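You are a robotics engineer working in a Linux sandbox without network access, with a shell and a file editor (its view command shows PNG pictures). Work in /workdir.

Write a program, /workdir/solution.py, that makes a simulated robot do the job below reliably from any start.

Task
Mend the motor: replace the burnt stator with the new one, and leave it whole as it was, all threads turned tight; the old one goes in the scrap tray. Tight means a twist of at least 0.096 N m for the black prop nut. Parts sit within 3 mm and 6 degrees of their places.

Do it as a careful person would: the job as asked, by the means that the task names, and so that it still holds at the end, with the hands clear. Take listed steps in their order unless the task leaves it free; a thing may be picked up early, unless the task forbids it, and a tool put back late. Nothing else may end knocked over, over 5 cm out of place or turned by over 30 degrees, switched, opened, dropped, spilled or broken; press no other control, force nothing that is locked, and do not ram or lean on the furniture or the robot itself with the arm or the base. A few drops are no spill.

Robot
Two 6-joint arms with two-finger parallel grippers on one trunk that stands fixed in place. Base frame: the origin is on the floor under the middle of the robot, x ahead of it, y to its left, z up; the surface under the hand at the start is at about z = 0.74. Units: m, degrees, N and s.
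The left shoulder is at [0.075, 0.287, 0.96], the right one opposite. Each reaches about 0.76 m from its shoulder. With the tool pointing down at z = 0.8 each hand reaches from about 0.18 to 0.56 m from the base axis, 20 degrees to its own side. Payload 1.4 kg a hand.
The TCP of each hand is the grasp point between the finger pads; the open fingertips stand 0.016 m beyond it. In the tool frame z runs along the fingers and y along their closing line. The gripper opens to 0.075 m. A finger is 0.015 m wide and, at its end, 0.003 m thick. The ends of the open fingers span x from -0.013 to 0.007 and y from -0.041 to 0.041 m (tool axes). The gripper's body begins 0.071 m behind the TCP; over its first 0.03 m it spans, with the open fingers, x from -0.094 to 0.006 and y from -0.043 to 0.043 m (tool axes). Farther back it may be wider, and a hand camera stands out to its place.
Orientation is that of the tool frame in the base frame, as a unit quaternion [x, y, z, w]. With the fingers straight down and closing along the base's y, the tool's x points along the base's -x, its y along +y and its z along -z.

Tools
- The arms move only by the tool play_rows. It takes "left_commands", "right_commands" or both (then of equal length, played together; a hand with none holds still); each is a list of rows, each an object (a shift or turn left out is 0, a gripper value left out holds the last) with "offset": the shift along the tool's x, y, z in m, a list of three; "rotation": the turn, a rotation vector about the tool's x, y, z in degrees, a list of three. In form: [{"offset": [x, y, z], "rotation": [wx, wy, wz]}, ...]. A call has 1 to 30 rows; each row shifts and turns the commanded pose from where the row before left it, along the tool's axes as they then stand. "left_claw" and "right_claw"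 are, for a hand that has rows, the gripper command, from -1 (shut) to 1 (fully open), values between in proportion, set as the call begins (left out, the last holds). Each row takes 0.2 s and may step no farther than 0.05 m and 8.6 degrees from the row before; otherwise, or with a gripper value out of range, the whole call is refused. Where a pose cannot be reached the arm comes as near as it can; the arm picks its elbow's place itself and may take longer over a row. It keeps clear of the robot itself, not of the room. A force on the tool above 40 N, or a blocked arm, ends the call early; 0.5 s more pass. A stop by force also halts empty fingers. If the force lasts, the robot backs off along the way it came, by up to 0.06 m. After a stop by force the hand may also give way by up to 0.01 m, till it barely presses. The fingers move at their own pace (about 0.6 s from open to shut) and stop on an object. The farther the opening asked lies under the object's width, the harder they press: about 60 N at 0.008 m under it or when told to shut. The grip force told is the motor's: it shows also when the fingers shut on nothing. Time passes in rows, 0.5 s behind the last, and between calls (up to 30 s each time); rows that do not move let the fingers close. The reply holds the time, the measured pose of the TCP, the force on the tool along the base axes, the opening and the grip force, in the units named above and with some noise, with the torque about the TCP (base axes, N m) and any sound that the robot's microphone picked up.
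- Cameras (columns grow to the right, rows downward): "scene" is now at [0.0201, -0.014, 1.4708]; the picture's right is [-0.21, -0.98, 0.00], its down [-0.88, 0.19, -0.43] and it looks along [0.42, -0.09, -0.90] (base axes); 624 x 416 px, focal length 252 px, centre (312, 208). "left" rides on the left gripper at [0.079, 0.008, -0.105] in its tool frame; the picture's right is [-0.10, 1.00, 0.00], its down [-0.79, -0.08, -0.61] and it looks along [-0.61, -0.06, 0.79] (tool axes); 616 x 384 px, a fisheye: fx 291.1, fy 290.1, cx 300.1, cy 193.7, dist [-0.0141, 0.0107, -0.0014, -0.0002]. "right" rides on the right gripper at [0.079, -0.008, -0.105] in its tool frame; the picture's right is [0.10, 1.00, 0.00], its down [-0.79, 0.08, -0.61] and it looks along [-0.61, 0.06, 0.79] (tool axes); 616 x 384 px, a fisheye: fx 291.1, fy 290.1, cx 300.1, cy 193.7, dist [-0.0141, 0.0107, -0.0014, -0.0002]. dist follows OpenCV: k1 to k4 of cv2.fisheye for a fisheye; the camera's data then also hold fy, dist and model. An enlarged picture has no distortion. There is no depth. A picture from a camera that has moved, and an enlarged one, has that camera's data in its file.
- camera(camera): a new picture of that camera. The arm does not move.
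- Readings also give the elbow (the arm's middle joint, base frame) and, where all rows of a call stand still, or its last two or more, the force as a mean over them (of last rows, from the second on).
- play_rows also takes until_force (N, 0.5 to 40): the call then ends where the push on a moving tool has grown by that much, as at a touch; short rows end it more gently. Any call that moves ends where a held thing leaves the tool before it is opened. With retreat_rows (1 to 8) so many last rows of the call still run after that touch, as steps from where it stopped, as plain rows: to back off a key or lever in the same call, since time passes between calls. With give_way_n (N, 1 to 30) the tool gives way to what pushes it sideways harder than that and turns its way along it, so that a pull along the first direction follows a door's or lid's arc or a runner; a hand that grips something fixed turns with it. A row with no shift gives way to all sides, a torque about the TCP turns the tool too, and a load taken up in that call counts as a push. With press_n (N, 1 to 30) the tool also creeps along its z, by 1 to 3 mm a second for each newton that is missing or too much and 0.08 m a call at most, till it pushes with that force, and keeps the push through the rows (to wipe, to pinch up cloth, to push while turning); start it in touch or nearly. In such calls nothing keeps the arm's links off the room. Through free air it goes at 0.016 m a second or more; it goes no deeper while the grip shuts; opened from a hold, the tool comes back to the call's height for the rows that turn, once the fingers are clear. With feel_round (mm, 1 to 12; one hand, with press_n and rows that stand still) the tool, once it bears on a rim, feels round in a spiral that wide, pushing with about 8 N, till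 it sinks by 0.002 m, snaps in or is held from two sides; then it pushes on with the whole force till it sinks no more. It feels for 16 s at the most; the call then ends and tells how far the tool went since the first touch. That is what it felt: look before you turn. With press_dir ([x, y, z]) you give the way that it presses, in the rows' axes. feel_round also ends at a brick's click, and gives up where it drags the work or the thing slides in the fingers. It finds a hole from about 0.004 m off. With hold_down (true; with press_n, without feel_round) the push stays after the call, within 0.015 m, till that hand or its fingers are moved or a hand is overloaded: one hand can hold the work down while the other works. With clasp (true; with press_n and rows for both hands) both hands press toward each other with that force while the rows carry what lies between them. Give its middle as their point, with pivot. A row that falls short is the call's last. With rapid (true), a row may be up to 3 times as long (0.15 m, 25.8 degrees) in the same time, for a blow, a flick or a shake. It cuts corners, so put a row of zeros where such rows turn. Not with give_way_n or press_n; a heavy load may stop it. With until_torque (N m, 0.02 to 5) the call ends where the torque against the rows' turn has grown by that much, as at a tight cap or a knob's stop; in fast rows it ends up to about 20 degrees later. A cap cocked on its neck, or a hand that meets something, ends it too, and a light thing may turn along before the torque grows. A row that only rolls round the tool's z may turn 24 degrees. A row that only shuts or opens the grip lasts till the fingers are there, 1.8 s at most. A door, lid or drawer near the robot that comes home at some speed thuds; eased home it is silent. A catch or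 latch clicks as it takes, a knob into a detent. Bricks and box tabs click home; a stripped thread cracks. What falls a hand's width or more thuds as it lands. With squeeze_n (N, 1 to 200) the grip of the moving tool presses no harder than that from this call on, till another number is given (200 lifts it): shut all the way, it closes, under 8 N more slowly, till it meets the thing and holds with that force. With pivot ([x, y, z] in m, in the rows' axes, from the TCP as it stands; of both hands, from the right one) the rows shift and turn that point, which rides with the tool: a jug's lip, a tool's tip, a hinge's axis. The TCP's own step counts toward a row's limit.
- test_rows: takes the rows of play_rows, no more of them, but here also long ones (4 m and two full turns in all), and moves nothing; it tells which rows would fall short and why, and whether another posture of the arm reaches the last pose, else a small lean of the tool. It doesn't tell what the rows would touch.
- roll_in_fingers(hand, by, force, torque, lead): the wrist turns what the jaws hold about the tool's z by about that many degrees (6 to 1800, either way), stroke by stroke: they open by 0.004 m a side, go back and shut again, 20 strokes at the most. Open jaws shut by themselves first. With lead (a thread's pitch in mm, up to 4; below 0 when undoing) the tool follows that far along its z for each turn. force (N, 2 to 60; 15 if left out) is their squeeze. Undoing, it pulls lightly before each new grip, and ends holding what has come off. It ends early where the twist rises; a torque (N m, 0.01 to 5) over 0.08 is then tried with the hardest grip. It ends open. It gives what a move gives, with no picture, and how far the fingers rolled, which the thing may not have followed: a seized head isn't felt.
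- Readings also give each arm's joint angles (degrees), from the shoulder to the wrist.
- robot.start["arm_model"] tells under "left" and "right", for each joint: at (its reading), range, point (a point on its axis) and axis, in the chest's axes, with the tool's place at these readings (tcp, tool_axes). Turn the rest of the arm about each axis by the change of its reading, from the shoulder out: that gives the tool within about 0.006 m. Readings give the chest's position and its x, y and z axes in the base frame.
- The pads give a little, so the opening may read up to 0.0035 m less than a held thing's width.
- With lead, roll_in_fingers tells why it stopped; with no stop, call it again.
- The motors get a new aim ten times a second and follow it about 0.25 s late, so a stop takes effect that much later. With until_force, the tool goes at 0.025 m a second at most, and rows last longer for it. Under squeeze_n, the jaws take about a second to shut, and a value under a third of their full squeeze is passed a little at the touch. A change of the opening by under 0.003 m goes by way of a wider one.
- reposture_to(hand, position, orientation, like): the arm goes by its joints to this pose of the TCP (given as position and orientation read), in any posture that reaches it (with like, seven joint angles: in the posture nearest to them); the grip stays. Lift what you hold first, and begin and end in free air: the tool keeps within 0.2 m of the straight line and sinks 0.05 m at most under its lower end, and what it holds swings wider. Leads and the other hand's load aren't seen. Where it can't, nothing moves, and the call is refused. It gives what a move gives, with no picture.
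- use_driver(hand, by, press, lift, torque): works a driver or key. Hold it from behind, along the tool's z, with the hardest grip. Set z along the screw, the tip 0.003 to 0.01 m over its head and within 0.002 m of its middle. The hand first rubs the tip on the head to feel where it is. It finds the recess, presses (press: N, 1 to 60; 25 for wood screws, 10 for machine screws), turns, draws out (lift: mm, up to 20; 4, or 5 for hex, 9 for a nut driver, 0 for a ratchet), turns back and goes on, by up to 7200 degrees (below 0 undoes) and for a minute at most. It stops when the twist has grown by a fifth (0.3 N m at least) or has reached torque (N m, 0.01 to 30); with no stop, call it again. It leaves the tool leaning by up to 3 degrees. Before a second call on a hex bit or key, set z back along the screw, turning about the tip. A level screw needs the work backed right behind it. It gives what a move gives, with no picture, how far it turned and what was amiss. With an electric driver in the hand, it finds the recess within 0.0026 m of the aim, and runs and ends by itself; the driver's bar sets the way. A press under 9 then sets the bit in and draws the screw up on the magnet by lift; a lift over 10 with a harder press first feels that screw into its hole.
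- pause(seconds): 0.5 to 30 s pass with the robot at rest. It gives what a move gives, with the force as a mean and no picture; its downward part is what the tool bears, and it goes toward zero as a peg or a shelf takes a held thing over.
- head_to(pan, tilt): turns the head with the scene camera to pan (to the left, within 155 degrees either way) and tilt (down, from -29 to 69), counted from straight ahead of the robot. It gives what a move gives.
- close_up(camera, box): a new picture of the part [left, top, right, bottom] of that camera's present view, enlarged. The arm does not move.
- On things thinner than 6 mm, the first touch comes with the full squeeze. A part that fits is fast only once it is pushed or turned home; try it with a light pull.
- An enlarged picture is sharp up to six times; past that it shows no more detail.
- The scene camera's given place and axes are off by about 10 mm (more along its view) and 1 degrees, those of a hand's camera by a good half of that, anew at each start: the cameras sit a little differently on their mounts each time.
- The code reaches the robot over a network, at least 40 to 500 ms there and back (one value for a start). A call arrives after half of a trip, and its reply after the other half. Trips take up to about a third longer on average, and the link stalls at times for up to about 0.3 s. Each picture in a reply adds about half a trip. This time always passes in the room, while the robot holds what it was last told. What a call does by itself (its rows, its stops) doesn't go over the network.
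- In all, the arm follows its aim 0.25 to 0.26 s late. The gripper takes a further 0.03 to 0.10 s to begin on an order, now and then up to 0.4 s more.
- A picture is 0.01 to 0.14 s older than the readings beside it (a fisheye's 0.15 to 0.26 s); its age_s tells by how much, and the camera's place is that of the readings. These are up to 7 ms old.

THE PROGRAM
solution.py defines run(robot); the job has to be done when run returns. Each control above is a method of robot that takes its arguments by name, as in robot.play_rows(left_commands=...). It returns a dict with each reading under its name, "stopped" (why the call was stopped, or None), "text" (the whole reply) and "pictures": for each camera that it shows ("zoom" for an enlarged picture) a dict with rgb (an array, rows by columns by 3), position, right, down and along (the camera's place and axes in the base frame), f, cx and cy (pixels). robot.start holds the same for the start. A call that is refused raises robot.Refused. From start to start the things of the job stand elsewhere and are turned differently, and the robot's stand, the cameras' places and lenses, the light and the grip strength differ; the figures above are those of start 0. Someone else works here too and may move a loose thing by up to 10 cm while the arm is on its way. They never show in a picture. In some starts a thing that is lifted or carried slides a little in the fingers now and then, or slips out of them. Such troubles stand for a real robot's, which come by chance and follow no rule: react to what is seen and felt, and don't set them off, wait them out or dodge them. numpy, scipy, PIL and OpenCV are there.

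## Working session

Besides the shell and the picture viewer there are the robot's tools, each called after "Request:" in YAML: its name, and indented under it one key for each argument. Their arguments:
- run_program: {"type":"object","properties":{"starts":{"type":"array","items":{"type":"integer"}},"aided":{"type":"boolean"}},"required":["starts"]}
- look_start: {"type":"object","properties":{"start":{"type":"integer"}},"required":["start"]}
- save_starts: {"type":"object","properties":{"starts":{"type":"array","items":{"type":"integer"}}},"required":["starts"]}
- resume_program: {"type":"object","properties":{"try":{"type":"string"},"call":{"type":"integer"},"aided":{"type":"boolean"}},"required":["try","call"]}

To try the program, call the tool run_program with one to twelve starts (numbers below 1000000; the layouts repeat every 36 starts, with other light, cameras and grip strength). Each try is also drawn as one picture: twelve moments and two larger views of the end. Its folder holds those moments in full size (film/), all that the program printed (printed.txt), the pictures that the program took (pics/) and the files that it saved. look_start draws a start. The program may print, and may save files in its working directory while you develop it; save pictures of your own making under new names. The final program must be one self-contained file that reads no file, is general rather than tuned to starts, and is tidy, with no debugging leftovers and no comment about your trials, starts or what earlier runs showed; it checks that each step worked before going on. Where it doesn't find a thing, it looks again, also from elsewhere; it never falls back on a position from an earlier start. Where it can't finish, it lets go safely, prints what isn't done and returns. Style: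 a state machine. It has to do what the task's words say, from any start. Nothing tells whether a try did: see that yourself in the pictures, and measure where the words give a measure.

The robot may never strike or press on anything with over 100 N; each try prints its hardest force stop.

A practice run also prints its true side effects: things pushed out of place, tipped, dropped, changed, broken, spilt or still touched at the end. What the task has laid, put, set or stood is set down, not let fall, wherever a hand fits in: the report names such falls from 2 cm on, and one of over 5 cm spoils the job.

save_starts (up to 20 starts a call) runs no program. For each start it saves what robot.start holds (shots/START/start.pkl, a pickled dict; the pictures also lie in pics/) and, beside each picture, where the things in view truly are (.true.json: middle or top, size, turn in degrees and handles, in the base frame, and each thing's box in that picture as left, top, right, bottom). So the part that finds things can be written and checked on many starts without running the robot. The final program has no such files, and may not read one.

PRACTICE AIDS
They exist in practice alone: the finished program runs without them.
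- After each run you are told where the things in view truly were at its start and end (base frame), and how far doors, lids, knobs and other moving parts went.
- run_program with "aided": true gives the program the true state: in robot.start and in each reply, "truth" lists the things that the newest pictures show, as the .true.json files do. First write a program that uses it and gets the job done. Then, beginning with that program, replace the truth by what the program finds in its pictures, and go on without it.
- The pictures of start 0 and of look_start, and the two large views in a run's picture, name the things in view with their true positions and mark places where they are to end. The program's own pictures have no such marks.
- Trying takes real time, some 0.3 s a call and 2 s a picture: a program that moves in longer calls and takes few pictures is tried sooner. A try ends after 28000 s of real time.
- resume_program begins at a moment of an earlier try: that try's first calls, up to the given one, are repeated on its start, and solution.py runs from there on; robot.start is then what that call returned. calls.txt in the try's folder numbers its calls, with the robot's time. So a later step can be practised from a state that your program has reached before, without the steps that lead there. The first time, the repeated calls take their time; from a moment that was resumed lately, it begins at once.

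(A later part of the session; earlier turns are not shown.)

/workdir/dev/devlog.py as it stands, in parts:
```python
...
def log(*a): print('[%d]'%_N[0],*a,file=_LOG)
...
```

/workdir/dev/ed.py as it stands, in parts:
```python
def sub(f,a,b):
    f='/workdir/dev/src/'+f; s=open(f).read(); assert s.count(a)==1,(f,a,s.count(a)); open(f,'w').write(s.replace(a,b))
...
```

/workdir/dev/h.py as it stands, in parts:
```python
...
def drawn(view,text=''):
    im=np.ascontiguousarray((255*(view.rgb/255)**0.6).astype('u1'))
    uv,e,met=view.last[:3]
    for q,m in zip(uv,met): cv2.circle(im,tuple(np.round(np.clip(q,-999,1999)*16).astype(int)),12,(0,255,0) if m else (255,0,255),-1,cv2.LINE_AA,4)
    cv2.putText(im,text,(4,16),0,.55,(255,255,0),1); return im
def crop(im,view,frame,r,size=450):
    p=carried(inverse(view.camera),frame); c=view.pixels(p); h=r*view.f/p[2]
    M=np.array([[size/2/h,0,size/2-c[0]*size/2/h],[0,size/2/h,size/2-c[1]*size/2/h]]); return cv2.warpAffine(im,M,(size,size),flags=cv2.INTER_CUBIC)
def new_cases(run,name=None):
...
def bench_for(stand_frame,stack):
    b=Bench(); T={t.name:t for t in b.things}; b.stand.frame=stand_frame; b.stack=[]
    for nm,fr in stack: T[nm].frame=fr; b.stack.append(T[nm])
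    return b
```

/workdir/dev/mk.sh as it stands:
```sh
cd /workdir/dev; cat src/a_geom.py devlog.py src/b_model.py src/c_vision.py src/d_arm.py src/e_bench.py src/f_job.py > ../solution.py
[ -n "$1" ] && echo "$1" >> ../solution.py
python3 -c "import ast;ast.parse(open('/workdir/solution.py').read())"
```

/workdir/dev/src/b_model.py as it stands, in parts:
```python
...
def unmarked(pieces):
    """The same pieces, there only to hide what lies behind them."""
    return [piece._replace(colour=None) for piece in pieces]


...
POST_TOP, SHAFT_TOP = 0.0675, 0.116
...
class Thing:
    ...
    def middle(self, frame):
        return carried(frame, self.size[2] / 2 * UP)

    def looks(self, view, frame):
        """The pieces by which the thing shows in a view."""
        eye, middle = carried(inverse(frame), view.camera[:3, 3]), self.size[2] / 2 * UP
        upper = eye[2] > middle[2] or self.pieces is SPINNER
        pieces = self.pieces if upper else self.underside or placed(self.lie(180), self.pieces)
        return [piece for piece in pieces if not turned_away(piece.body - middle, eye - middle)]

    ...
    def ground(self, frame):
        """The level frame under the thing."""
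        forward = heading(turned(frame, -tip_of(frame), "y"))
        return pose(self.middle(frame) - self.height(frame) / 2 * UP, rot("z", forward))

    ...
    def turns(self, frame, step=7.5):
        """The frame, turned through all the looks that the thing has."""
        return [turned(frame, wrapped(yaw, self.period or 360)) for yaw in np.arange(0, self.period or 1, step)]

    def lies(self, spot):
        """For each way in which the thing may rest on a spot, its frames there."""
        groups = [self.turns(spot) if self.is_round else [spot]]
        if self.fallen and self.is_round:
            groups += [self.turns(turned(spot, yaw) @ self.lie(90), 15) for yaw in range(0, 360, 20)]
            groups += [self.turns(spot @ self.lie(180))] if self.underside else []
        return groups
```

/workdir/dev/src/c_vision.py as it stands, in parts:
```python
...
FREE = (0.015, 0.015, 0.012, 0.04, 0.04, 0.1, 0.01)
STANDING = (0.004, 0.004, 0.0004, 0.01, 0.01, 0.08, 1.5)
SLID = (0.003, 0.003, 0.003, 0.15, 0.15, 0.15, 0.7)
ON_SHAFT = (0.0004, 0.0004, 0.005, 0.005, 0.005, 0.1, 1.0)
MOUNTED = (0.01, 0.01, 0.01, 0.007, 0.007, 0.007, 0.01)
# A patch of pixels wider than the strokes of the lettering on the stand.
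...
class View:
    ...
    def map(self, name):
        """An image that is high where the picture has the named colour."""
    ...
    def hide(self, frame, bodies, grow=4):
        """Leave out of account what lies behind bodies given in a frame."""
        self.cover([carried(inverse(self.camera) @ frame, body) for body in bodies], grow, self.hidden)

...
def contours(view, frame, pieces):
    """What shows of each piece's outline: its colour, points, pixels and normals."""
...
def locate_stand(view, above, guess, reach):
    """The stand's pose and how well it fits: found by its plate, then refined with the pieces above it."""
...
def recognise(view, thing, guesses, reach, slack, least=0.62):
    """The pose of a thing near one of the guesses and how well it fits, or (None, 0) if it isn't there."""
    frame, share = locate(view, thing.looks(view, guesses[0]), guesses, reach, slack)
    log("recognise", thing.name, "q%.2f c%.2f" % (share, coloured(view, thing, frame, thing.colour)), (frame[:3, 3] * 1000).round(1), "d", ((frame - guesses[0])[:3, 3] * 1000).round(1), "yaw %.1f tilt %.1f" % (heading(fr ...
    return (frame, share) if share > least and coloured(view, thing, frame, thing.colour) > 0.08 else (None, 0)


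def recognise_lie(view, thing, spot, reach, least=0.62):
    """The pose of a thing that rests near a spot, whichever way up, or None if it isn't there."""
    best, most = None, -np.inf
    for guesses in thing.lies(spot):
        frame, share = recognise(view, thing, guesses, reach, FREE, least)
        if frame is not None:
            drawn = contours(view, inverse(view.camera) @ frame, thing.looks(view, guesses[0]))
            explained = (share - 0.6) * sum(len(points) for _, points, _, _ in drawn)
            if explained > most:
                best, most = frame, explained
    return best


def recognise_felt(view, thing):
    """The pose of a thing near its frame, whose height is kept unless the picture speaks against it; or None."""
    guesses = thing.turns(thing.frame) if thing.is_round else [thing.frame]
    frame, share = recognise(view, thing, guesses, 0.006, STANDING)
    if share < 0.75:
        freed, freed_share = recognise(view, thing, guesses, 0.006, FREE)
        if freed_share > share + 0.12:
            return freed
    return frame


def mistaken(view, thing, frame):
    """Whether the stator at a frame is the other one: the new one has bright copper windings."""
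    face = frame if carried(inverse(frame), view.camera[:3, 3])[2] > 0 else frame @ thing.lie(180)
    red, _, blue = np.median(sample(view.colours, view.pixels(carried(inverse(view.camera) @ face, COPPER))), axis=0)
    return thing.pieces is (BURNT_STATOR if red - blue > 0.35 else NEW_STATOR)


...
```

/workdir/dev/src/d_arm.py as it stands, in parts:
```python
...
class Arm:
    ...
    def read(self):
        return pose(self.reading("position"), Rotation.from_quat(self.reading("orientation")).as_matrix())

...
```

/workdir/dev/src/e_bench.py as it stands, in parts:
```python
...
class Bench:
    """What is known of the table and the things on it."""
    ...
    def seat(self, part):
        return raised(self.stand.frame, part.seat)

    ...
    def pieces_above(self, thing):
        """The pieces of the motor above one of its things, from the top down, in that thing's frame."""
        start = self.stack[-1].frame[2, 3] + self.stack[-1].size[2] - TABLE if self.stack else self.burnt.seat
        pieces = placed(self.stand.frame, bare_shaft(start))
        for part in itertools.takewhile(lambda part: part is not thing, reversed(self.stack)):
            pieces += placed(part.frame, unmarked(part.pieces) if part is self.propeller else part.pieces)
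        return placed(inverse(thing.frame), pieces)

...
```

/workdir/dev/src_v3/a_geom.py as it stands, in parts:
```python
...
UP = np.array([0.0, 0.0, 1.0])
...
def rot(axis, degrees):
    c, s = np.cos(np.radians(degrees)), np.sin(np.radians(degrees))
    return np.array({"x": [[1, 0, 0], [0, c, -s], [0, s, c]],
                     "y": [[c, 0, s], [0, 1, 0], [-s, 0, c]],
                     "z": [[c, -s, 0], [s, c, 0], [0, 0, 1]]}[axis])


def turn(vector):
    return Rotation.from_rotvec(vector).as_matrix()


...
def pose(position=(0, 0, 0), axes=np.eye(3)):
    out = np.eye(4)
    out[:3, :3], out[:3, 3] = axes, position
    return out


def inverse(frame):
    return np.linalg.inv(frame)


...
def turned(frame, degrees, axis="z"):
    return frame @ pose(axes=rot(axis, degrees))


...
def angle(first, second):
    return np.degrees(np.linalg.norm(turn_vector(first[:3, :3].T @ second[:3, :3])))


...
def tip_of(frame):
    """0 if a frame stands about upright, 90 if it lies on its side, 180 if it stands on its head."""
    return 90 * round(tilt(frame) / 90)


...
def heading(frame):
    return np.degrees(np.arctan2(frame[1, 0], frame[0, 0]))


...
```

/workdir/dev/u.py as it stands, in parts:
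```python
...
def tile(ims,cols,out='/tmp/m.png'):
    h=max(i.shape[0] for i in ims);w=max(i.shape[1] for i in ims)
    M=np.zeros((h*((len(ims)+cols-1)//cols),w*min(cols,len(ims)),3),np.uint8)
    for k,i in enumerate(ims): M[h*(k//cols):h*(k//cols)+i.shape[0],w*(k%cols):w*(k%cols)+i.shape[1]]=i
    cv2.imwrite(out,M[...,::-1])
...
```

View /tmp/m.png

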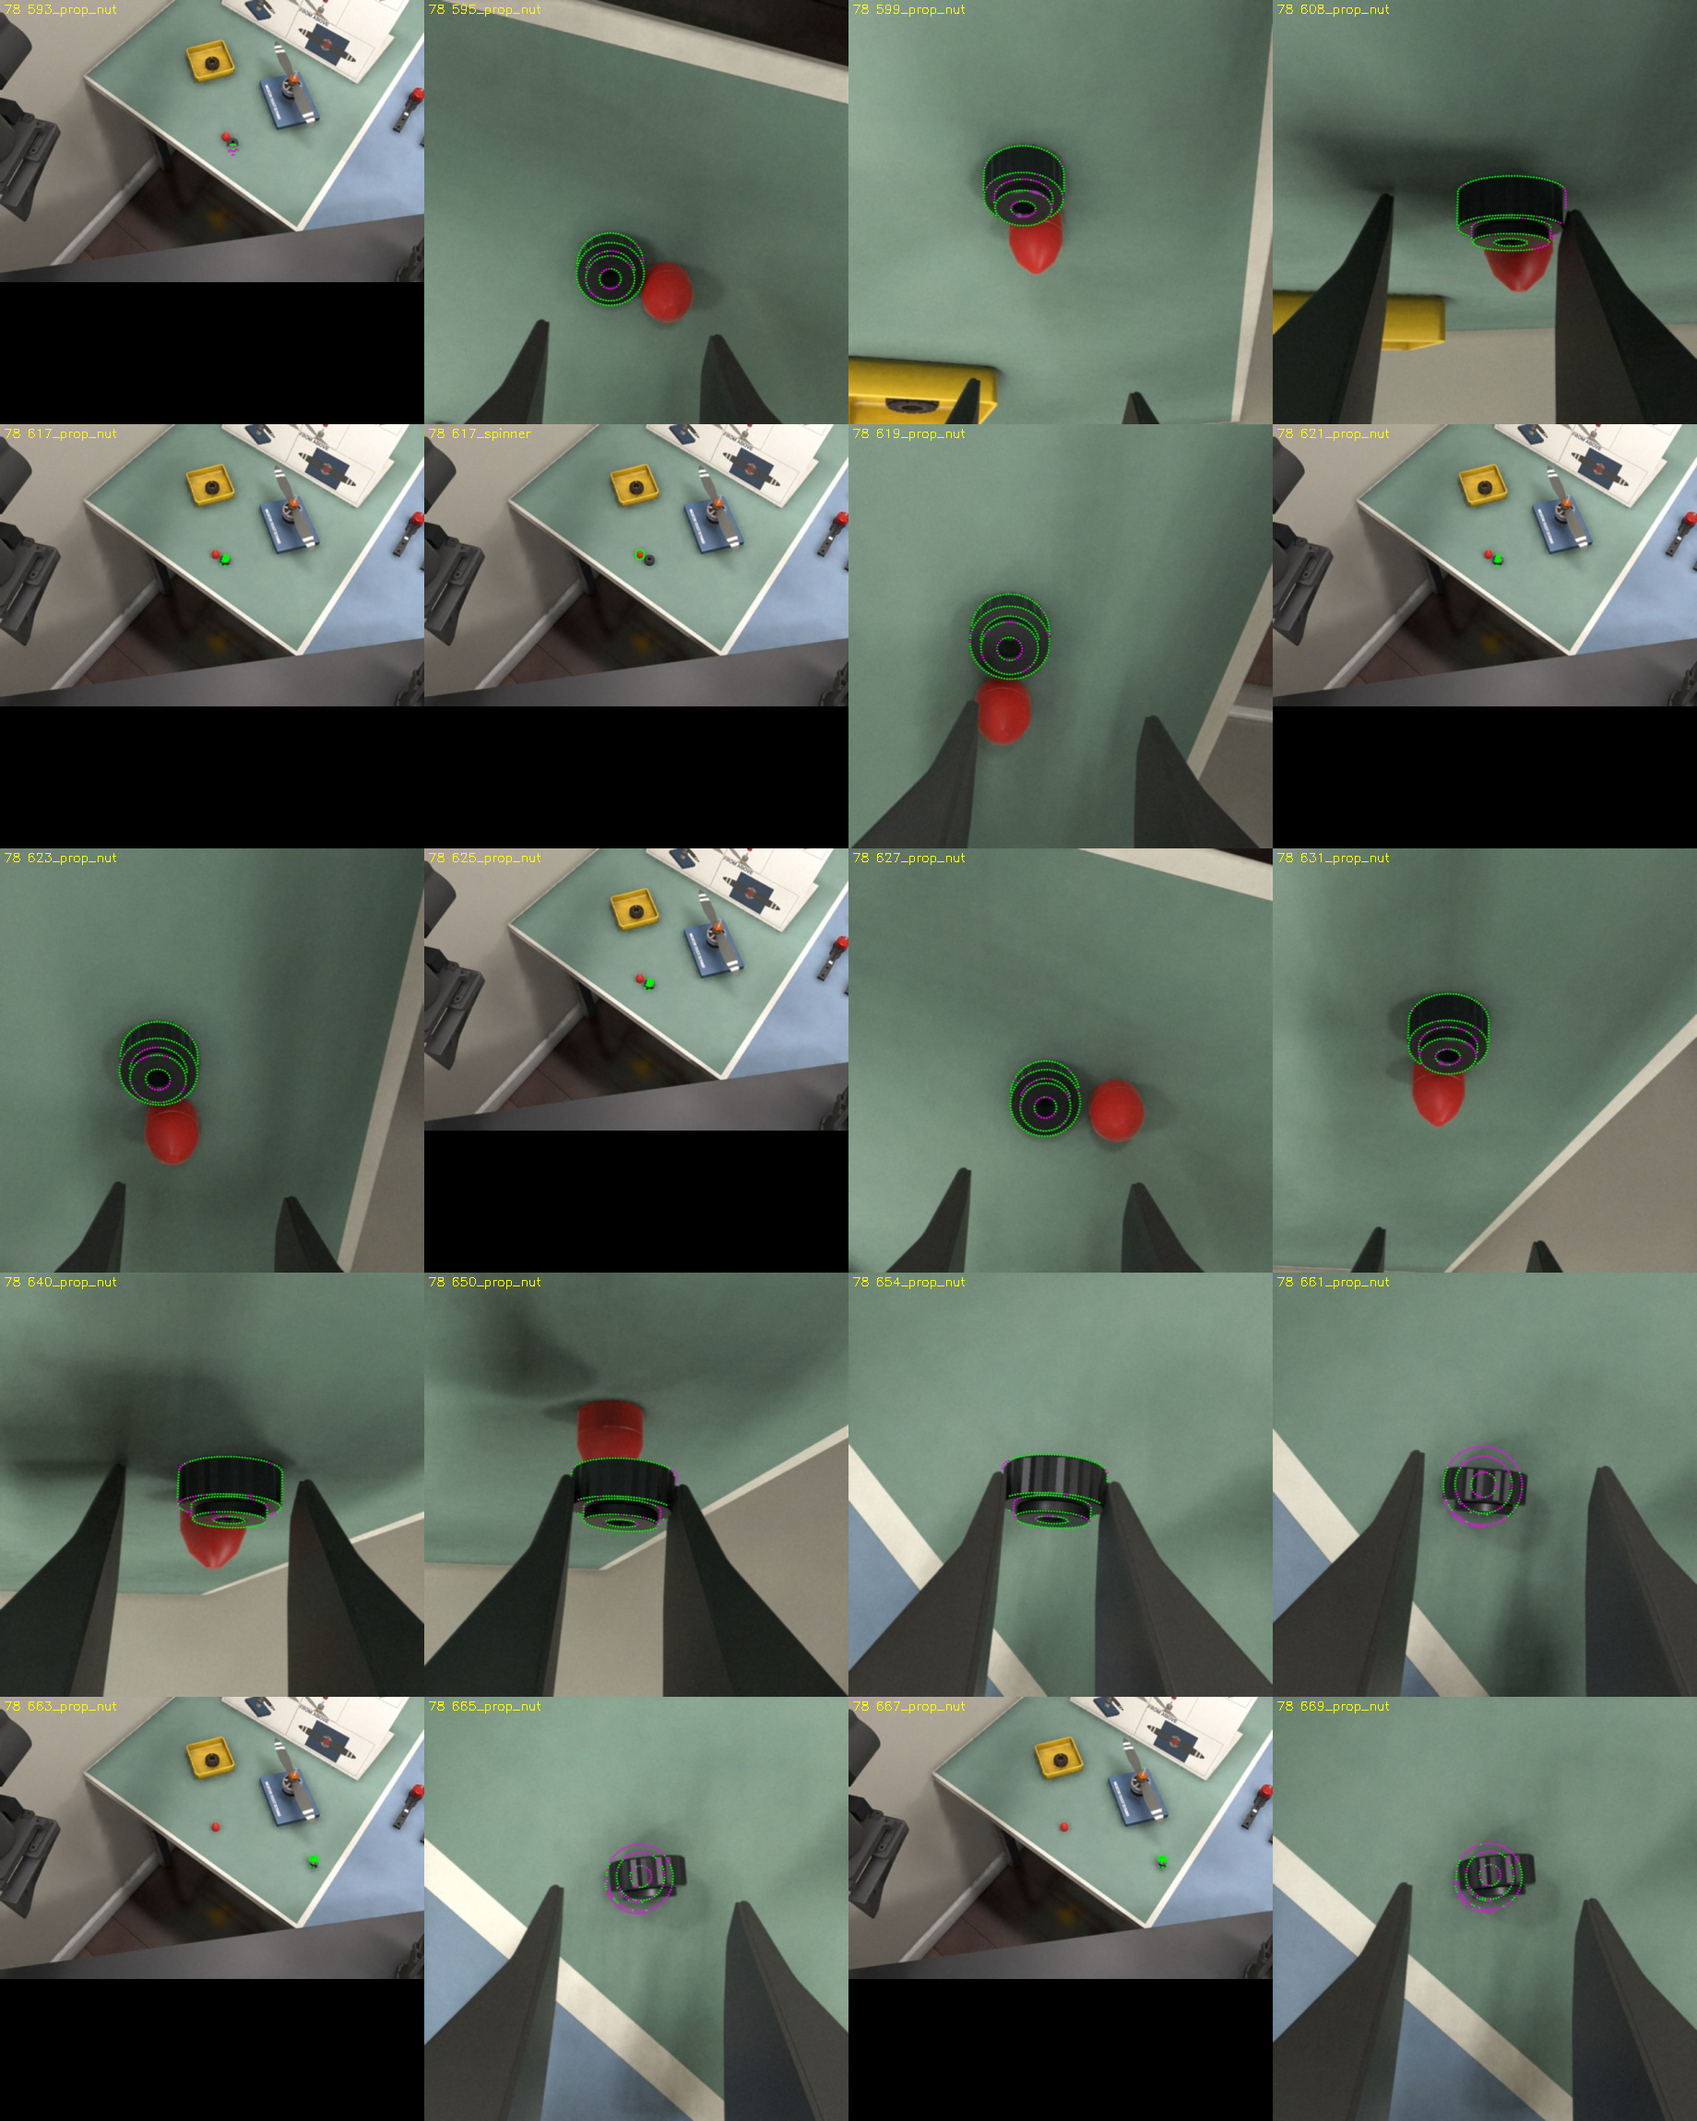

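```bash
cd /workdir/runs/038_start78; awk 'NR>=1032 && NR<=1084' log.txt | grep -vE 'recognise prop nut q0\.[0-5]' | cut -c1-200; grep -n 'mat shares' log.txt | tail -12 | cut -c1-200; awk 'NR>=1300' log.txt | grep -E '^\[66[159]\]' | sort -k1,1 -k5,5r | awk '{c[$1]++; if(c[$1]<=4) print}' | cut -c1-200
```

```text
 .596 r 20  t 948.3 p [ 229.7 -409.7 1008. ] lag [ 0.4 -1.3  0. ] [-0.7  0.1 -0.6] F [-0.72, 0.15, -1.19] Tz 0.02 w 38.9 0.1 
[597] mat shares {'motor': 0.02, 'scrap': 0.07, 'spinn': 0.56, 'burnt': 0.0, 'prop ': 0.69}
[597] STATE choose prop nut cpu 52
[597] MOVE prop nut right cost 2.80 lean 43 tip 180>98 yaws [20, 105] goal [ 0.3335 -0.2493  0.7536] -160
[597] STATE pick_up prop nut cpu 76
 .598 r 22 {'right_claw': 0.032} t 978.5 p [392.5 -87.5 798.7] lag [-3.   1.9  0.6] [ 0.1  0.5 -0.1] F [-0.14, 0.4, 0.94] Tz 0.0 w 38.9 0.0 
[599] recognise prop nut q0.79 c0.99 [402.4 -96.2 735.9] d [  6.8  -6.7 -15.8] yaw 139.5 tilt 177.4
 .600 r 9  t 982.5 p [401.7 -97.8 751.4] lag [-0.9 -1.2  1.1] [-0.5  0.2 -0.7] F [0.26, 0.27, 0.89] Tz -0.05 w 38.9 0.0 
 .601 r 6  t 984.4 p [402.6 -97.5 737.3] lag [ 0.  -1.   0.4] [-0.2  0.3 -0.6] F [-0.5, 0.41, 1.11] Tz -0.03 w 38.9 0.0 
 .602 r 3  t 985.6 p [402.5 -97.8 735.5] lag [-0.1 -1.3  0.6] [-0.3  0.4 -0.6] F [-0.57, 0.17, 0.94] Tz 0.0 w 38.9 0.0 
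 .603 r 3  t 986.8 p [402.2 -97.3 733.4] lag [-0.4 -0.9  0.5] [-0.2  0.4 -0.6] F [-0.39, 0.2, 0.77] Tz -0.03 w 38.9 0.2 
 .604 r 3  t 988.0 p [401.5 -96.7 731.7] lag [-1.1 -0.3  0.8] [-0.2  0.4 -0.5] F [-1.27, -0.52, 3.21] Tz -0.06 w 38.9 0.0 
 .605 r 3  t 989.2 p [401.7 -97.2 731.3] lag [-0.9 -0.9  2.4] [-0.2  0.4 -0.5] F [-5.86, -2.59, 11.5] Tz -0.13 w 38.9 0.1 
 .606 r 3  t 990.5 p [402.1 -97.3 732. ] lag [-0.5 -1.   0.7] [-0.2  0.3 -0.6] F [-3.65, -1.08, 6.65] Tz -0.1 w 38.9 0.0 
[606] floor -0.9
 .607 r 3  t 991.7 p [402.5 -96.1 733.4] lag [-0.2  0.2 -0.9] [-0.   0.1 -0.4] F [0.0, 0.17, -0.89] Tz -0.02 w 38.9 0.0 
[608] recognise prop nut q0.71 c1.00 [394.9 -92.3 734.9] d [-7.7  4.1 -0.1] yaw 139.2 tilt 179.5
[608] recognise prop nut q0.81 c1.00 [395.8 -91.7 734.6] d [-6.8  4.7 -0.4] yaw 139.0 tilt 177.8
 .609 r 4  t 993.5 p [395.3 -92.  736.7] lag [ 0.4  0.3 -0.4] [0.1 0.  0.7] F [0.99, 0.39, -1.3] Tz 0.05 w 38.9 0.2 
 .610 r 3  t 994.7 p [393.7 -92.2 735.7] lag [-0.7  0.3  0.9] [0.  0.2 0.8] F [0.84, -0.06, -0.06] Tz 0.06 w 38.9 0.0 
 .611 r 3  t 995.9 p [394.1 -93.3 734.9] lag [-1.1 -0.7  1.2] [0.1 0.3 0.6] F [-0.5, -0.45, 1.26] Tz 0.02 w 38.9 0.0 
 .612 r 3  t 997.1 p [393.1 -92.6 733.9] lag [-2.5 -0.6  0.2] [-0.1  0.3  0.7] F [-1.07, -0.68, 0.99] Tz 0.03 w 38.9 0.0 
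 .613 r 3  t 998.3 p [395.6 -92.2 733.9] lag [-1.2 -0.4  0.1] [-0.   0.2  0.6] F [-0.71, -0.8, 1.22] Tz 0.01 w 38.9 0.1 
[614]       TRUTH black prop nut [0.405, -0.056] [0.74, 0.752] yaw 35.0 tilt 180
[614]       TRUTH red spinner [0.421, -0.037] [0.74, 0.76] yaw 143.0 tilt 0
 .614 r 2 {'squeeze_n': 200, 'right_claw': -1.0} t 999.5 p [395.5 -91.8 734. ] lag [-1.3  0.   0.2] [-0.   0.1  0.6] F [-0.58, -0.47, 1.32] Tz 0.02 w 0.0 41.6 
[614] TROUBLE the fingers shut to 0.0 mm, which is not the prop nut's width
[614] STATE recover prop nut cpu 78
 .615 r 1 {'right_claw': -0.573} t 1000.6 p [397.3 -91.2 734.9] lag [0.4 0.6 1. ] [0.1 0.  0.5] F [-0.56, -0.48, 0.71] Tz 0.01 w 15.9 0.0 
[615] STATE survey prop nut cpu 78
 .616 r 23  t 1005.8 p [ 229.8 -409.1 1007.5] lag [ 0.5 -0.8 -0.5] [-0.1 -0.1 -0.6] F [-0.78, 0.11, -0.83] Tz -0.06 w 15.9 0.1 
[617] mat shares {'motor': 0.02, 'scrap': 0.07, 'spinn': 0.88, 'burnt': 0.0, 'prop ': 1.0}
[617] likely spinner [ 0.4325 -0.0475] 0 0.99
[617] recognise spinner q1.00 c0.86 [433.3 -47.1 739. ] d [ 0.8  0.4 -1. ] yaw 0.0 tilt 0.1
704:[432] mat shares {'motor': 0.05, 'scrap': 0.07, 'spinn': 0.59, 'colla': 0.47, 'prope': 0.42, 'bell': 0.39, 'burnt': 0.0, 'prop ': 0.45}
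773:[476] mat shares {'motor': 0.02, 'scrap': 0.07, 'spinn': 0.61, 'colla': 0.47, 'prope': 0.43, 'burnt': 0.0, 'prop ': 0.45}
854:[526] mat shares {'motor': 0.03, 'scrap': 0.07, 'spinn': 0.59, 'colla': 0.47, 'burnt': 0.0, 'prop ': 0.45}
927:[569] mat shares {'motor': 0.02, 'scrap': 0.07, 'spinn': 0.59, 'burnt': 0.0, 'prop ': 0.44}
962:[593] mat shares {'motor': 0.02, 'scrap': 0.07, 'spinn': 0.57, 'burnt': 0.0, 'prop ': 1.0}
1033:[597] mat shares {'motor': 0.02, 'scrap': 0.07, 'spinn': 0.56, 'burnt': 0.0, 'prop ': 0.69}
1082:[617] mat shares {'motor': 0.02, 'scrap': 0.07, 'spinn': 0.88, 'burnt': 0.0, 'prop ': 1.0}
1134:[621] mat shares {'motor': 0.02, 'scrap': 0.07, 'spinn': 0.0, 'burnt': 0.0, 'prop ': 0.83}
1184:[625] mat shares {'motor': 0.03, 'scrap': 0.07, 'spinn': 0.0, 'burnt': 0.0, 'prop ': 0.82}
1234:[629] mat shares {'motor': 0.02, 'scrap': 0.07, 'spinn': 0.0, 'burnt': 0.0, 'prop ': 0.7}
1325:[663] mat shares {'motor': 0.02, 'scrap': 0.07, 'spinn': 0.0, 'burnt': 0.0, 'prop ': 0.99}
1396:[667] mat shares {'motor': 0.02, 'scrap': 0.07, 'spinn': 0.0, 'burnt': 0.0, 'prop ': 0.72}
[661] recognise prop nut q0.82 c0.86 [ 323.2 -230.9  757.3] d [ 0.7  0.1 -3.5] yaw 35.6 tilt 89.9
[661] recognise prop nut q0.75 c0.79 [ 323.2 -216.6  757.4] d [ 0.8  2.5 -3.5] yaw 76.8 tilt 90.5
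[661] recognise prop nut q0.44 c0.82 [ 324.3 -218.2  747.5] d [ -0.2   1.2 -13.3] yaw 67.6 tilt 90.7
[661] recognise prop nut q0.39 c0.63 [ 323.9 -221.1  742.3] d [ 1.5  4.  -6.5] yaw 90.6 tilt 0.3
[665] recognise prop nut q0.54 c0.00 [ 296.  -262.2  751.4] d [-18.  -23.8  -0.6] yaw -141.7 tilt 90.6
[665] recognise prop nut q0.53 c0.72 [ 323.2 -227.9  753.1] d [ 5.7 12.5  1.1] yaw 79.7 tilt 87.5
[665] recognise prop nut q0.50 c0.73 [ 324.7 -228.5  755.8] d [ 5.1 12.   3.8] yaw 105.9 tilt 88.3
[665] recognise prop nut q0.49 c0.00 [ 303.4 -253.6  748. ] d [-19.7 -23.   -4. ] yaw -130.2 tilt 89.3
[669] recognise prop nut q0.55 c0.83 [ 325.  -228.4  755.1] d [ 5.3 12.1  3.1] yaw 99.6 tilt 88.0
[669] recognise prop nut q0.53 c0.00 [ 296.3 -262.2  752.1] d [-17.7 -23.8   0.1] yaw -138.3 tilt 90.6
[669] recognise prop nut q0.49 c0.00 [ 303.1 -252.9  748.6] d [-20.2 -22.2  -3.4] yaw -139.2 tilt 89.3
[669] recognise prop nut q0.49 c0.75 [ 323.  -214.3  756.8] d [ 5.4 14.3  4.8] yaw 90.7 tilt 90.9
```

```bash
cd /workdir/dev; grep -E '^\[(640|650|654)\]' ../runs/038_start78/log.txt | cut -c1-200; cat h.py; cat l1.py; cat ed.py; cat py
```

```text
[640] recognise prop nut q0.86 c0.99 [419.5 -74.6 735. ] d [-4.1  3.1 -0.1] yaw 140.8 tilt 179.7
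[650] recognise prop nut q0.76 c0.99 [423.3 -72.1 758.8] d [2.8 1.3 0.3] yaw 141.1 tilt 179.9
[650] SLID
[650] recognise prop nut q0.85 c0.96 [420.7 -75.8 759.6] d [ 0.2 -2.4  1.2] yaw 140.5 tilt 179.5
[650] hold [0.5 1.9 1.8] [ 89.7  42.7 179.6]
[650] STATE lay_down prop nut cpu 123
[654] recognise prop nut q0.87 c0.84 [ 322.  -232.7  821.6] d [-0.4  0.1  0.1] yaw 0.6 tilt 98.6
[654] hold [0.9 2.1 1.7] [ 89.7  42.7 179.7]
"""offline harness: rebuild the views of a run"""
import sys,os,re,glob,json,pickle,cv2,numpy as np
os.makedirs('/tmp/w',exist_ok=True); os.chdir('/tmp/w')
sys.path.insert(0,'/workdir'); sys.path.insert(0,'/workdir/dev')
import solution as S
from solution import *
from u import tile
def pics(run):
    d='/workdir/runs/'+run
    calls=[int(l.split()[0]) for l in open(d+'/calls.txt') if 'close_up' in l]
    fs=sorted(glob.glob(d+'/pics/*_zoom.png'),key=lambda f:int(os.path.basename(f).split('_')[0]))
    assert len(fs)==len(calls),(len(fs),len(calls))
    return dict(zip(calls,fs))
def picture(f):
    p=json.load(open(f[:-4]+'.json')); p['rgb']=cv2.imread(f)[...,::-1]; return p
def job_at(run,n):
    fs=[f for f in sorted(glob.glob('/workdir/runs/%s/st/*.pkl'%run))]
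    f=min(fs,key=lambda f:abs(int(f[-8:-4])-n)+(999 if f[-8:-4]=='0000' else 0))
    return S.dev_load(f,None)
def old_view(run,n):
    L=open('/workdir/runs/%s/log.txt'%run).read().split('\n')
    last=[l for l in L if re.match(r' \.(\d+) ',l) and int(l.split()[0][1:])<n][-1]
    job=job_at(run,n); arm=job.arms[0 if last.split()[1]=='r' else 1]
    w=float(re.search(r' w ([\d.]+)',last).group(1))/1000
    p=picture(pics(run)[n]); j0=job_at(run,-999) ; j0=S.dev_load('/workdir/runs/%s/st/0000.pkl'%run,None)
    read=camera_pose(p)@j0.arms[job.arms.index(arm)].mount
    tool=pose(read[:3,3]+arm.shift,arm.twist@read[:3,:3])
    v=View(p,arm.green); v.camera=tool@inverse(arm.mount)
    halves = (np.vstack([FINGER[1:6], FINGER[5] * (1, 0, 1)]), np.vstack([FINGER[[0, 1, 5, 6]], FINGER_ROOT]))
    v.hide(tool, [PALM, *(body for half in halves for body in both_fingers(half, w))])
    v.tool=tool; v.w=w
    return v,job
def old_cases(run,name):
    out={}
    for l in open('/workdir/runs/%s/log.txt'%run):
        m=re.match(r'\[(\d+)\] recognise %s q\S+ c\S+ \[(.*?)\] d \[(.*?)\] yaw (\S+)'%name,l)
        if m and int(m.group(1))>5: out.setdefault(int(m.group(1)),pose((np.fromstring(m.group(2),sep=' '))/1000,rot('z',float(m.group(4)))))
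    return out
def drawn(view,text=''):
    im=np.ascontiguousarray((255*(view.rgb/255)**0.6).astype('u1'))
    uv,e,met=view.last[:3]
    for q,m in zip(uv,met): cv2.circle(im,tuple(np.round(np.clip(q,-999,1999)*16).astype(int)),12,(0,255,0) if m else (255,0,255),-1,cv2.LINE_AA,4)
    cv2.putText(im,text,(4,16),0,.55,(255,255,0),1); return im
def crop(im,view,frame,r,size=450):
    p=carried(inverse(view.camera),frame); c=view.pixels(p); h=r*view.f/p[2]
    M=np.array([[size/2/h,0,size/2-c[0]*size/2/h],[0,size/2/h,size/2-c[1]*size/2/h]]); return cv2.warpAffine(im,M,(size,size),flags=cv2.INTER_CUBIC)
def new_cases(run,name=None):
    P=pics(run); f=open('/workdir/runs/%s/cases.pkl'%run,'rb')
    while True:
        try: n,nm,cam,green,hid,guesses,reach,slack,frame=pickle.load(f)
        except EOFError: return
        if name and nm!=name: continue
        def mk(n=n,cam=cam,green=green,hid=hid):
            v=View(picture(P[n]),green); v.camera=cam; v.hidden=cv2.imdecode(hid,0); return v
        yield n,nm,mk,guesses,reach,slack,frame
def bench_for(stand_frame,stack):
    b=Bench(); T={t.name:t for t in b.things}; b.stand.frame=stand_frame; b.stack=[]
    for nm,fr in stack: T[nm].frame=fr; b.stack.append(T[nm])
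    return b
from h import *
from multiprocessing import Pool
cv2.setNumThreads(1)
S.show=lambda *a:None; S.dev_case=lambda *a:None
T={t.name:t for t in Bench().things}
TN={'prop nut':'black prop nut','bell':'motor bell','collar':'orange collar','spinner':'red spinner','new stator':'stator','burnt stator':'burnt stator'}
def one(run):
    o=[]; L=open('/workdir/runs/%s/log.txt'%run).read(); done=set()
    for n,nm,mk,guesses,reach,slack,frame in new_cases(run):
        name=re.sub('^(lie|head) ','',nm)
        if name not in TN or (n,name) in done: continue
        if name==nm and not (slack==FREE and .02<reach<.025): continue
        done.add((n,name))
        tr=[(int(a),float(b)) for a,b in re.findall(r'\[(\d+)\] +TRUTH %s .* tilt (\S+)'%TN[name],L)]
        true=[b for a,b in tr if a<=n][-1]
        v=mk(); t=T[name]; t.fallen=True
        g0=t.ground(guesses[0]); G=t.lies(g0); r=[recognise(v,t,g,.0225,FREE,0) for g in G]
        N=[sum(len(p[1]) for p in contours(v,inverse(v.camera)@x[0],t.looks(v,g[0]))) if x[1] else 99 for x,g in zip(r,G)]
        e=np.array([(x[1]-.6)*k for x,k in zip(r,N)]); s=1+e[1:19].argmax(); s2=1+(s-1+9)%18; s2=max([1+(s2-1+d)%18 for d in(-1,0,1)],key=lambda i:e[i]); I=[0,s,s2]+[19]*(len(r)>19)
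        q=[r[i][1] for i in I]
        if max(q)<.5: continue
        o.append((run,n,name,'head' if v.camera[2,3]>1.3 else 'hand',true,q,[0,90,90,180][int(np.argmax(e[I]))],e[I],round(heading(t.ground(r[s][0]))) if r[s][1] else 0))
    return o
if __name__=='__main__':
    R=sum(Pool(2).map(one,[os.path.basename(d) for a in sys.argv[1:] for d in sorted(glob.glob('/workdir/runs/'+a))]),[])
    for name in TN:
        U=[r[5] for r in R if r[2]==name and r[4]<10 and r[3]=='hand']
        if U: U=np.array(U); print(name,len(U),'upright mean',U.mean(0).round(2),'max',U.max(0).round(2),'least lead %.2f'%min(r[7][0]-r[7][1:].max() for r in R if r[2]==name and r[4]<10 and r[3]=='hand'))
    for r in R:
        if (r[4]>10 or r[6]) and (r[2],r[4])!=('collar',180): print(r[0][-7:],*r[1:5],np.round(r[5],2),r[7].round(),r[6],r[8],'' if abs(r[4]-r[6])<30 else 'WRONG')
def sub(f,a,b):
    f='/workdir/dev/src/'+f; s=open(f).read(); assert s.count(a)==1,(f,a,s.count(a)); open(f,'w').write(s.replace(a,b))
def between(f,a,b,new):
    f='/workdir/dev/src/'+f; s=open(f).read(); assert s.count(a)==1,(f,a,s.count(a)); i=s.index(a); j=s.index(b,i+1) if b else len(s); open(f,'w').write(s[:i]+new+s[j:])
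A,B,C,D,E_,F=['%s.py'%n for n in('a_geom','b_model','c_vision','d_arm','e_bench','f_job')]
#!/bin/sh
PYTHONPATH=/workdir/dev:$PYTHONPATH exec python3 "$@"
```

```bash
cd /workdir/dev; cp -r src src_v4; sh mk.sh 'DEV_TROUBLES=8'; grep -lE 'TRUTH.*tilt (8[5-9]|9[0-5])$' ../runs/*/log.txt | tr '\n' ' '
cat > l2.py <<'E'
from h import *
from multiprocessing import Pool
import time
cv2.setNumThreads(1)
S.show=lambda *a:None; S.dev_case=lambda *a:None; S.log=lambda *a:None
T={t.name:t for t in Bench().things}
TN={'prop nut':'black prop nut','bell':'motor bell','collar':'orange collar','spinner':'red spinner','new stator':'stator','burnt stator':'burnt stator'}
def cases(run):
    L=open('/workdir/runs/%s/log.txt'%run).read(); done=set()
    for n,name,mk,guesses,reach,slack,frame in new_cases(run):
        if name not in TN or (n,name) in done: continue
        if not (slack==FREE and .02<reach<.025): continue
        done.add((n,name))
        tr=[(int(a),float(b)) for a,b in re.findall(r'\[(\d+)\] +TRUTH %s .* tilt (\S+)'%TN[name],L)]
        true=[b for a,b in tr if a<=n][-1]
        if 60<true<120: yield n,name,mk,guesses[0]
def lie(v,t,spot,subs,slack):
    best=(-99,0,None)
    for yaw in range(0,360,20):
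        g=[f for s in subs for f in t.turns(turned(spot,yaw+s)@t.lie(90),15)]
        fr,q=recognise(v,t,g,.0225,slack,0)
        if fr is None: continue
        e=(q-.6)*sum(len(p[1]) for p in contours(v,inverse(v.camera)@fr,t.looks(v,g[0])))
        if e>best[0]: best=(e,q,fr)
    return best
W=(0.015,0.015,0.012,0.12,0.12,0.1,0.01)
def one(run):
    o=[]
    for n,name,mk,g in cases(run):
        v=mk(); t=T[name]; line='%s %d %s'%(run,n,name)
        for subs,slack in (((0,),FREE),((0,-7,7),FREE),((0,),W),((0,-7,7),W)):
            t0=time.time(); R=[lie(v,t,turned(t.ground(g),a),subs,slack) for a in (0,5,10,15)]
            line+='\n    '+' '.join('%.2f/%4.0f'%(r[1],heading(t.ground(r[2])) if r[2] is not None else 0) for r in R)+' %.1fs'%((time.time()-t0)/4)
        o.append(line)
    return o
if __name__=='__main__':
    for o in Pool(2).map(one,sys.argv[1:]): print('\n'.join(o))
E
time ./py l2.py $(grep -lE 'TRUTH.*tilt (8[5-9]|9[0-5])$' ../runs/0[23]*/log.txt | cut -d/ -f3) 2>&1 | tail -70
```

```text
../runs/030_start40/log.txt ../runs/030_start83/log.txt ../runs/030_start85/log.txt ../runs/034_start32/log.txt ../runs/038_start78/log.txt 030_start40 292 prop nut
    0.88/ -90 0.85/ -89 0.59/ -82 0.91/ -92 0.7s
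    0.90/ -93 0.90/ -91 0.91/ -91 0.91/ -92 1.0s
    0.90/ -90 0.91/ -90 0.91/ -91 0.90/ -91 0.6s
    0.90/ -91 0.91/ -90 0.91/ -91 0.90/ -90 0.9s
030_start40 302 prop nut
    0.75/ -91 0.74/ -89 0.53/ -98 0.77/ -92 0.6s
    0.75/ -91 0.74/ -91 0.76/ -91 0.77/ -92 0.7s
    0.77/ -90 0.74/ -90 0.78/ -90 0.76/ -91 0.5s
    0.77/ -90 0.76/ -91 0.78/ -90 0.76/ -91 1.0s
030_start40 345 new stator
    0.85/ -91 0.86/ -90 0.64/ -95 0.85/ -91 1.6s
    0.86/  89 0.86/ -90 0.85/ -91 0.85/ -91 2.6s
    0.85/ -91 0.85/ -91 0.70/  89 0.85/ -91 1.3s
    0.85/  89 0.85/  89 0.85/  89 0.85/ -91 3.0s
030_start40 353 new stator
    0.75/  89 0.74/  90 0.74/  87 0.80/ -92 2.0s
    0.79/  88 0.77/  87 0.81/  90 0.80/  89 3.6s
    0.75/ -91 0.75/ -90 0.81/ -91 0.77/ -91 1.4s
    0.77/  89 0.79/ -91 0.79/  89 0.78/  89 2.7s
030_start40 444 collar
    0.84/ 105 0.76/ 109 0.57/ 114 0.79/ -79 0.3s
    0.94/ 102 0.81/ -77 0.83/ 103 0.81/ -74 0.5s
    0.79/ 104 0.94/ 104 0.94/ -76 0.79/ 108 0.4s
    0.94/ 104 0.94/ 104 0.94/ -76 0.94/ 104 0.6s
030_start40 455 collar
    0.82/ 104 0.82/ 109 0.75/  95 0.84/ 101 0.7s
    0.82/ 104 0.84/ 103 0.86/ -73 0.85/ -74 1.3s
    0.96/ -73 0.97/ -76 0.96/ 105 0.96/ 106 0.7s
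    0.96/ 105 0.97/ -76 0.96/ 105 0.96/ 105 1.1s
030_start83 267 prop nut
    0.90/ 151 0.92/ 153 0.66/ -24 0.86/ 149 1.0s
    0.90/ 151 0.92/ 153 0.90/ 152 0.90/ 152 1.5s
    0.89/ 152 0.90/ 152 0.74/ 148 0.88/ 152 1.0s
    0.90/ 153 0.90/ 153 0.90/ 152 0.89/ 152 1.5s
030_start85 303 new stator
    0.77/ -59 0.85/ -59 0.70/ 116 0.75/ -61 1.4s
    0.81/ -59 0.85/ -59 0.76/ -60 0.75/ -61 3.1s
    0.77/ -60 0.83/ -59 0.83/ 121 0.76/ -60 1.4s
    0.83/ -59 0.83/ -59 0.79/ -58 0.76/ -60 2.8s
034_start32 520 prop nut
    0.89/  90 0.90/  91 0.75/  95 0.87/  88 0.7s
    0.89/  90 0.90/  89 0.89/  90 0.89/  90 1.0s
    0.90/  90 0.90/  90 0.91/  90 0.90/  90 1.0s
    0.90/  90 0.91/  90 0.91/  90 0.90/  90 1.3s
034_start32 524 prop nut
    0.96/  90 0.95/  92 0.72/  98 0.91/  88 0.8s
    0.96/  90 0.95/  92 0.96/  91 0.96/  91 1.2s
    0.96/  90 0.96/  90 0.89/  88 0.96/  90 0.7s
    0.96/  90 0.96/  90 0.96/  90 0.96/  90 0.9s
038_start78 661 prop nut
    0.82/  90 0.85/  91 0.82/  88 0.85/  89 0.7s
    0.85/  89 0.85/  91 0.86/  90 0.85/  91 0.7s
    0.82/  90 0.84/  90 0.85/  90 0.83/  90 0.5s
    0.82/  90 0.84/  90 0.85/  90 0.85/  90 0.9s
038_start78 665 prop nut
    0.53/  81 0.83/  89 0.88/  90 0.85/  91 0.5s
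    0.87/  91 0.86/  91 0.88/  90 0.88/  90 0.7s
    0.85/  90 0.86/  90 0.84/  90 0.84/  90 0.7s
    0.85/  90 0.86/  90 0.86/  90 0.85/  90 1.1s
038_start78 669 prop nut
    0.55/  99 0.86/  89 0.85/  90 0.87/  91 0.6s
    0.88/  89 0.86/  89 0.86/  93 0.87/  91 1.1s
    0.85/  90 0.84/  90 0.85/  90 0.83/  90 1.0s
    0.85/  90 0.84/  90 0.85/  90 0.85/  90 1.3s
real	2m3.999s
user	4m1.461s
sys	0m0.264s
```

```bash
cd /workdir/dev; cat > /tmp/e.py <<'E'
from ed import *
sub(C,"STANDING = (0.004","TIPPED = (0.015, 0.015, 0.012, 0.12, 0.12, 0.1, 0.01)\nSTANDING = (0.004")
sub(C,"MOUNTED = ","COCKED = (0.0015, 0.0015, 0.005, 0.15, 0.15, 0.15, 0.7)\nMOUNTED = ")
sub(C,"recognise(view, thing, guesses, reach, FREE, least)","recognise(view, thing, guesses, reach, TIPPED if tip_of(guesses[0]) == 90 else FREE, least)")
sub(C,'''    frame, share = recognise(view, thing, guesses, 0.006, STANDING)
''','''    frame, share = recognise(view, thing, guesses, 0.006, TIPPED if tip_of(thing.frame) == 90 else STANDING)
''')
sub(B,'''            groups += [self.turns(turned(spot, yaw) @ self.lie(90), 15) for yaw in range(0, 360, 20)]
''','''            sides = [self.turns(turned(spot, yaw) @ self.lie(90), 15) for yaw in np.arange(0, 360, 7.5)]
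            groups += [sum(sides[first:first + 3], []) for first in range(0, len(sides), 3)]
''')
sub(C,'''def mistaken(''','''def recognise_threaded(view, part, seat):
    """The pose of a part on the shaft: near its frame, or else caught askew on the way to its seat; or None."""
    frame, share = recognise(view, part, part.turns(part.frame), 0.003, ON_SHAFT)
    if share < 0.75 and part.fallen:
        slants = [np.eye(3)] + [turn(rot("z", yaw)[0] / 4) for yaw in range(0, 360, 60)]
        guesses = [guess for height in np.arange(0, min(SHAFT_TOP - part.seat, 0.024), 0.003) for slant in slants
                   for guess in part.turns(seat @ pose(height * UP, slant))]
        caught, caught_share = recognise(view, part, guesses, 0.002, COCKED, 0.72)
        if caught_share > share:
            return caught
    return frame


def mistaken(''')
E
./py /tmp/e.py; sh mk.sh 'DEV_TROUBLES=8'
cat > b1.py <<'E'
from h import *
import time
S.show=lambda *a:None; S.dev_case=lambda *a:None; S.log=print
C=[c for c in new_cases('038_start35') if c[0] in (278,)]
n,name,mk,g,reach,slack,frame=C[0]
b=bench_for(g[0],slack); b.burnt.fallen=True
v=mk()
for marked in (1,0):
    P=b.pieces_above(b.stand)
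    if not marked: P=P[:2]+unmarked(P[2:])
    f,q=locate_stand(v,P,g[0],.02); print(q,(f-g[0])[:3,3],angle(f,g[0]))
v.camera=g[0]@inverse(f)@v.camera
t=time.time()
v.hide(b.burnt.frame,[p.body for p in b.pieces_above(b.burnt)][:1],2)
f=recognise_threaded(v,b.burnt,b.seat(b.burnt)); print(time.time()-t)
tile([crop(drawn(v),v,b.burnt.middle(f),.04,700)],1)
E
./py b1.py
```

```text
0.740234375 [-0.0006 -0.0034 -0.005 ] 0.6490425414496844
0.940809968847352 [-0.0006 -0.0033 -0.0051] 0.6348751224305571
recognise burnt stator q0.42 c1.00 [ 420.7 -181.3  780.1] d [-0.1  0.1 -5.9] yaw 17.3 tilt 0.0
recognise burnt stator q0.88 c1.00 [ 420.9 -181.4  800.7] d [ 0.1  0.  14.7] yaw 3.8 tilt 9.3
0.8010897636413574
```

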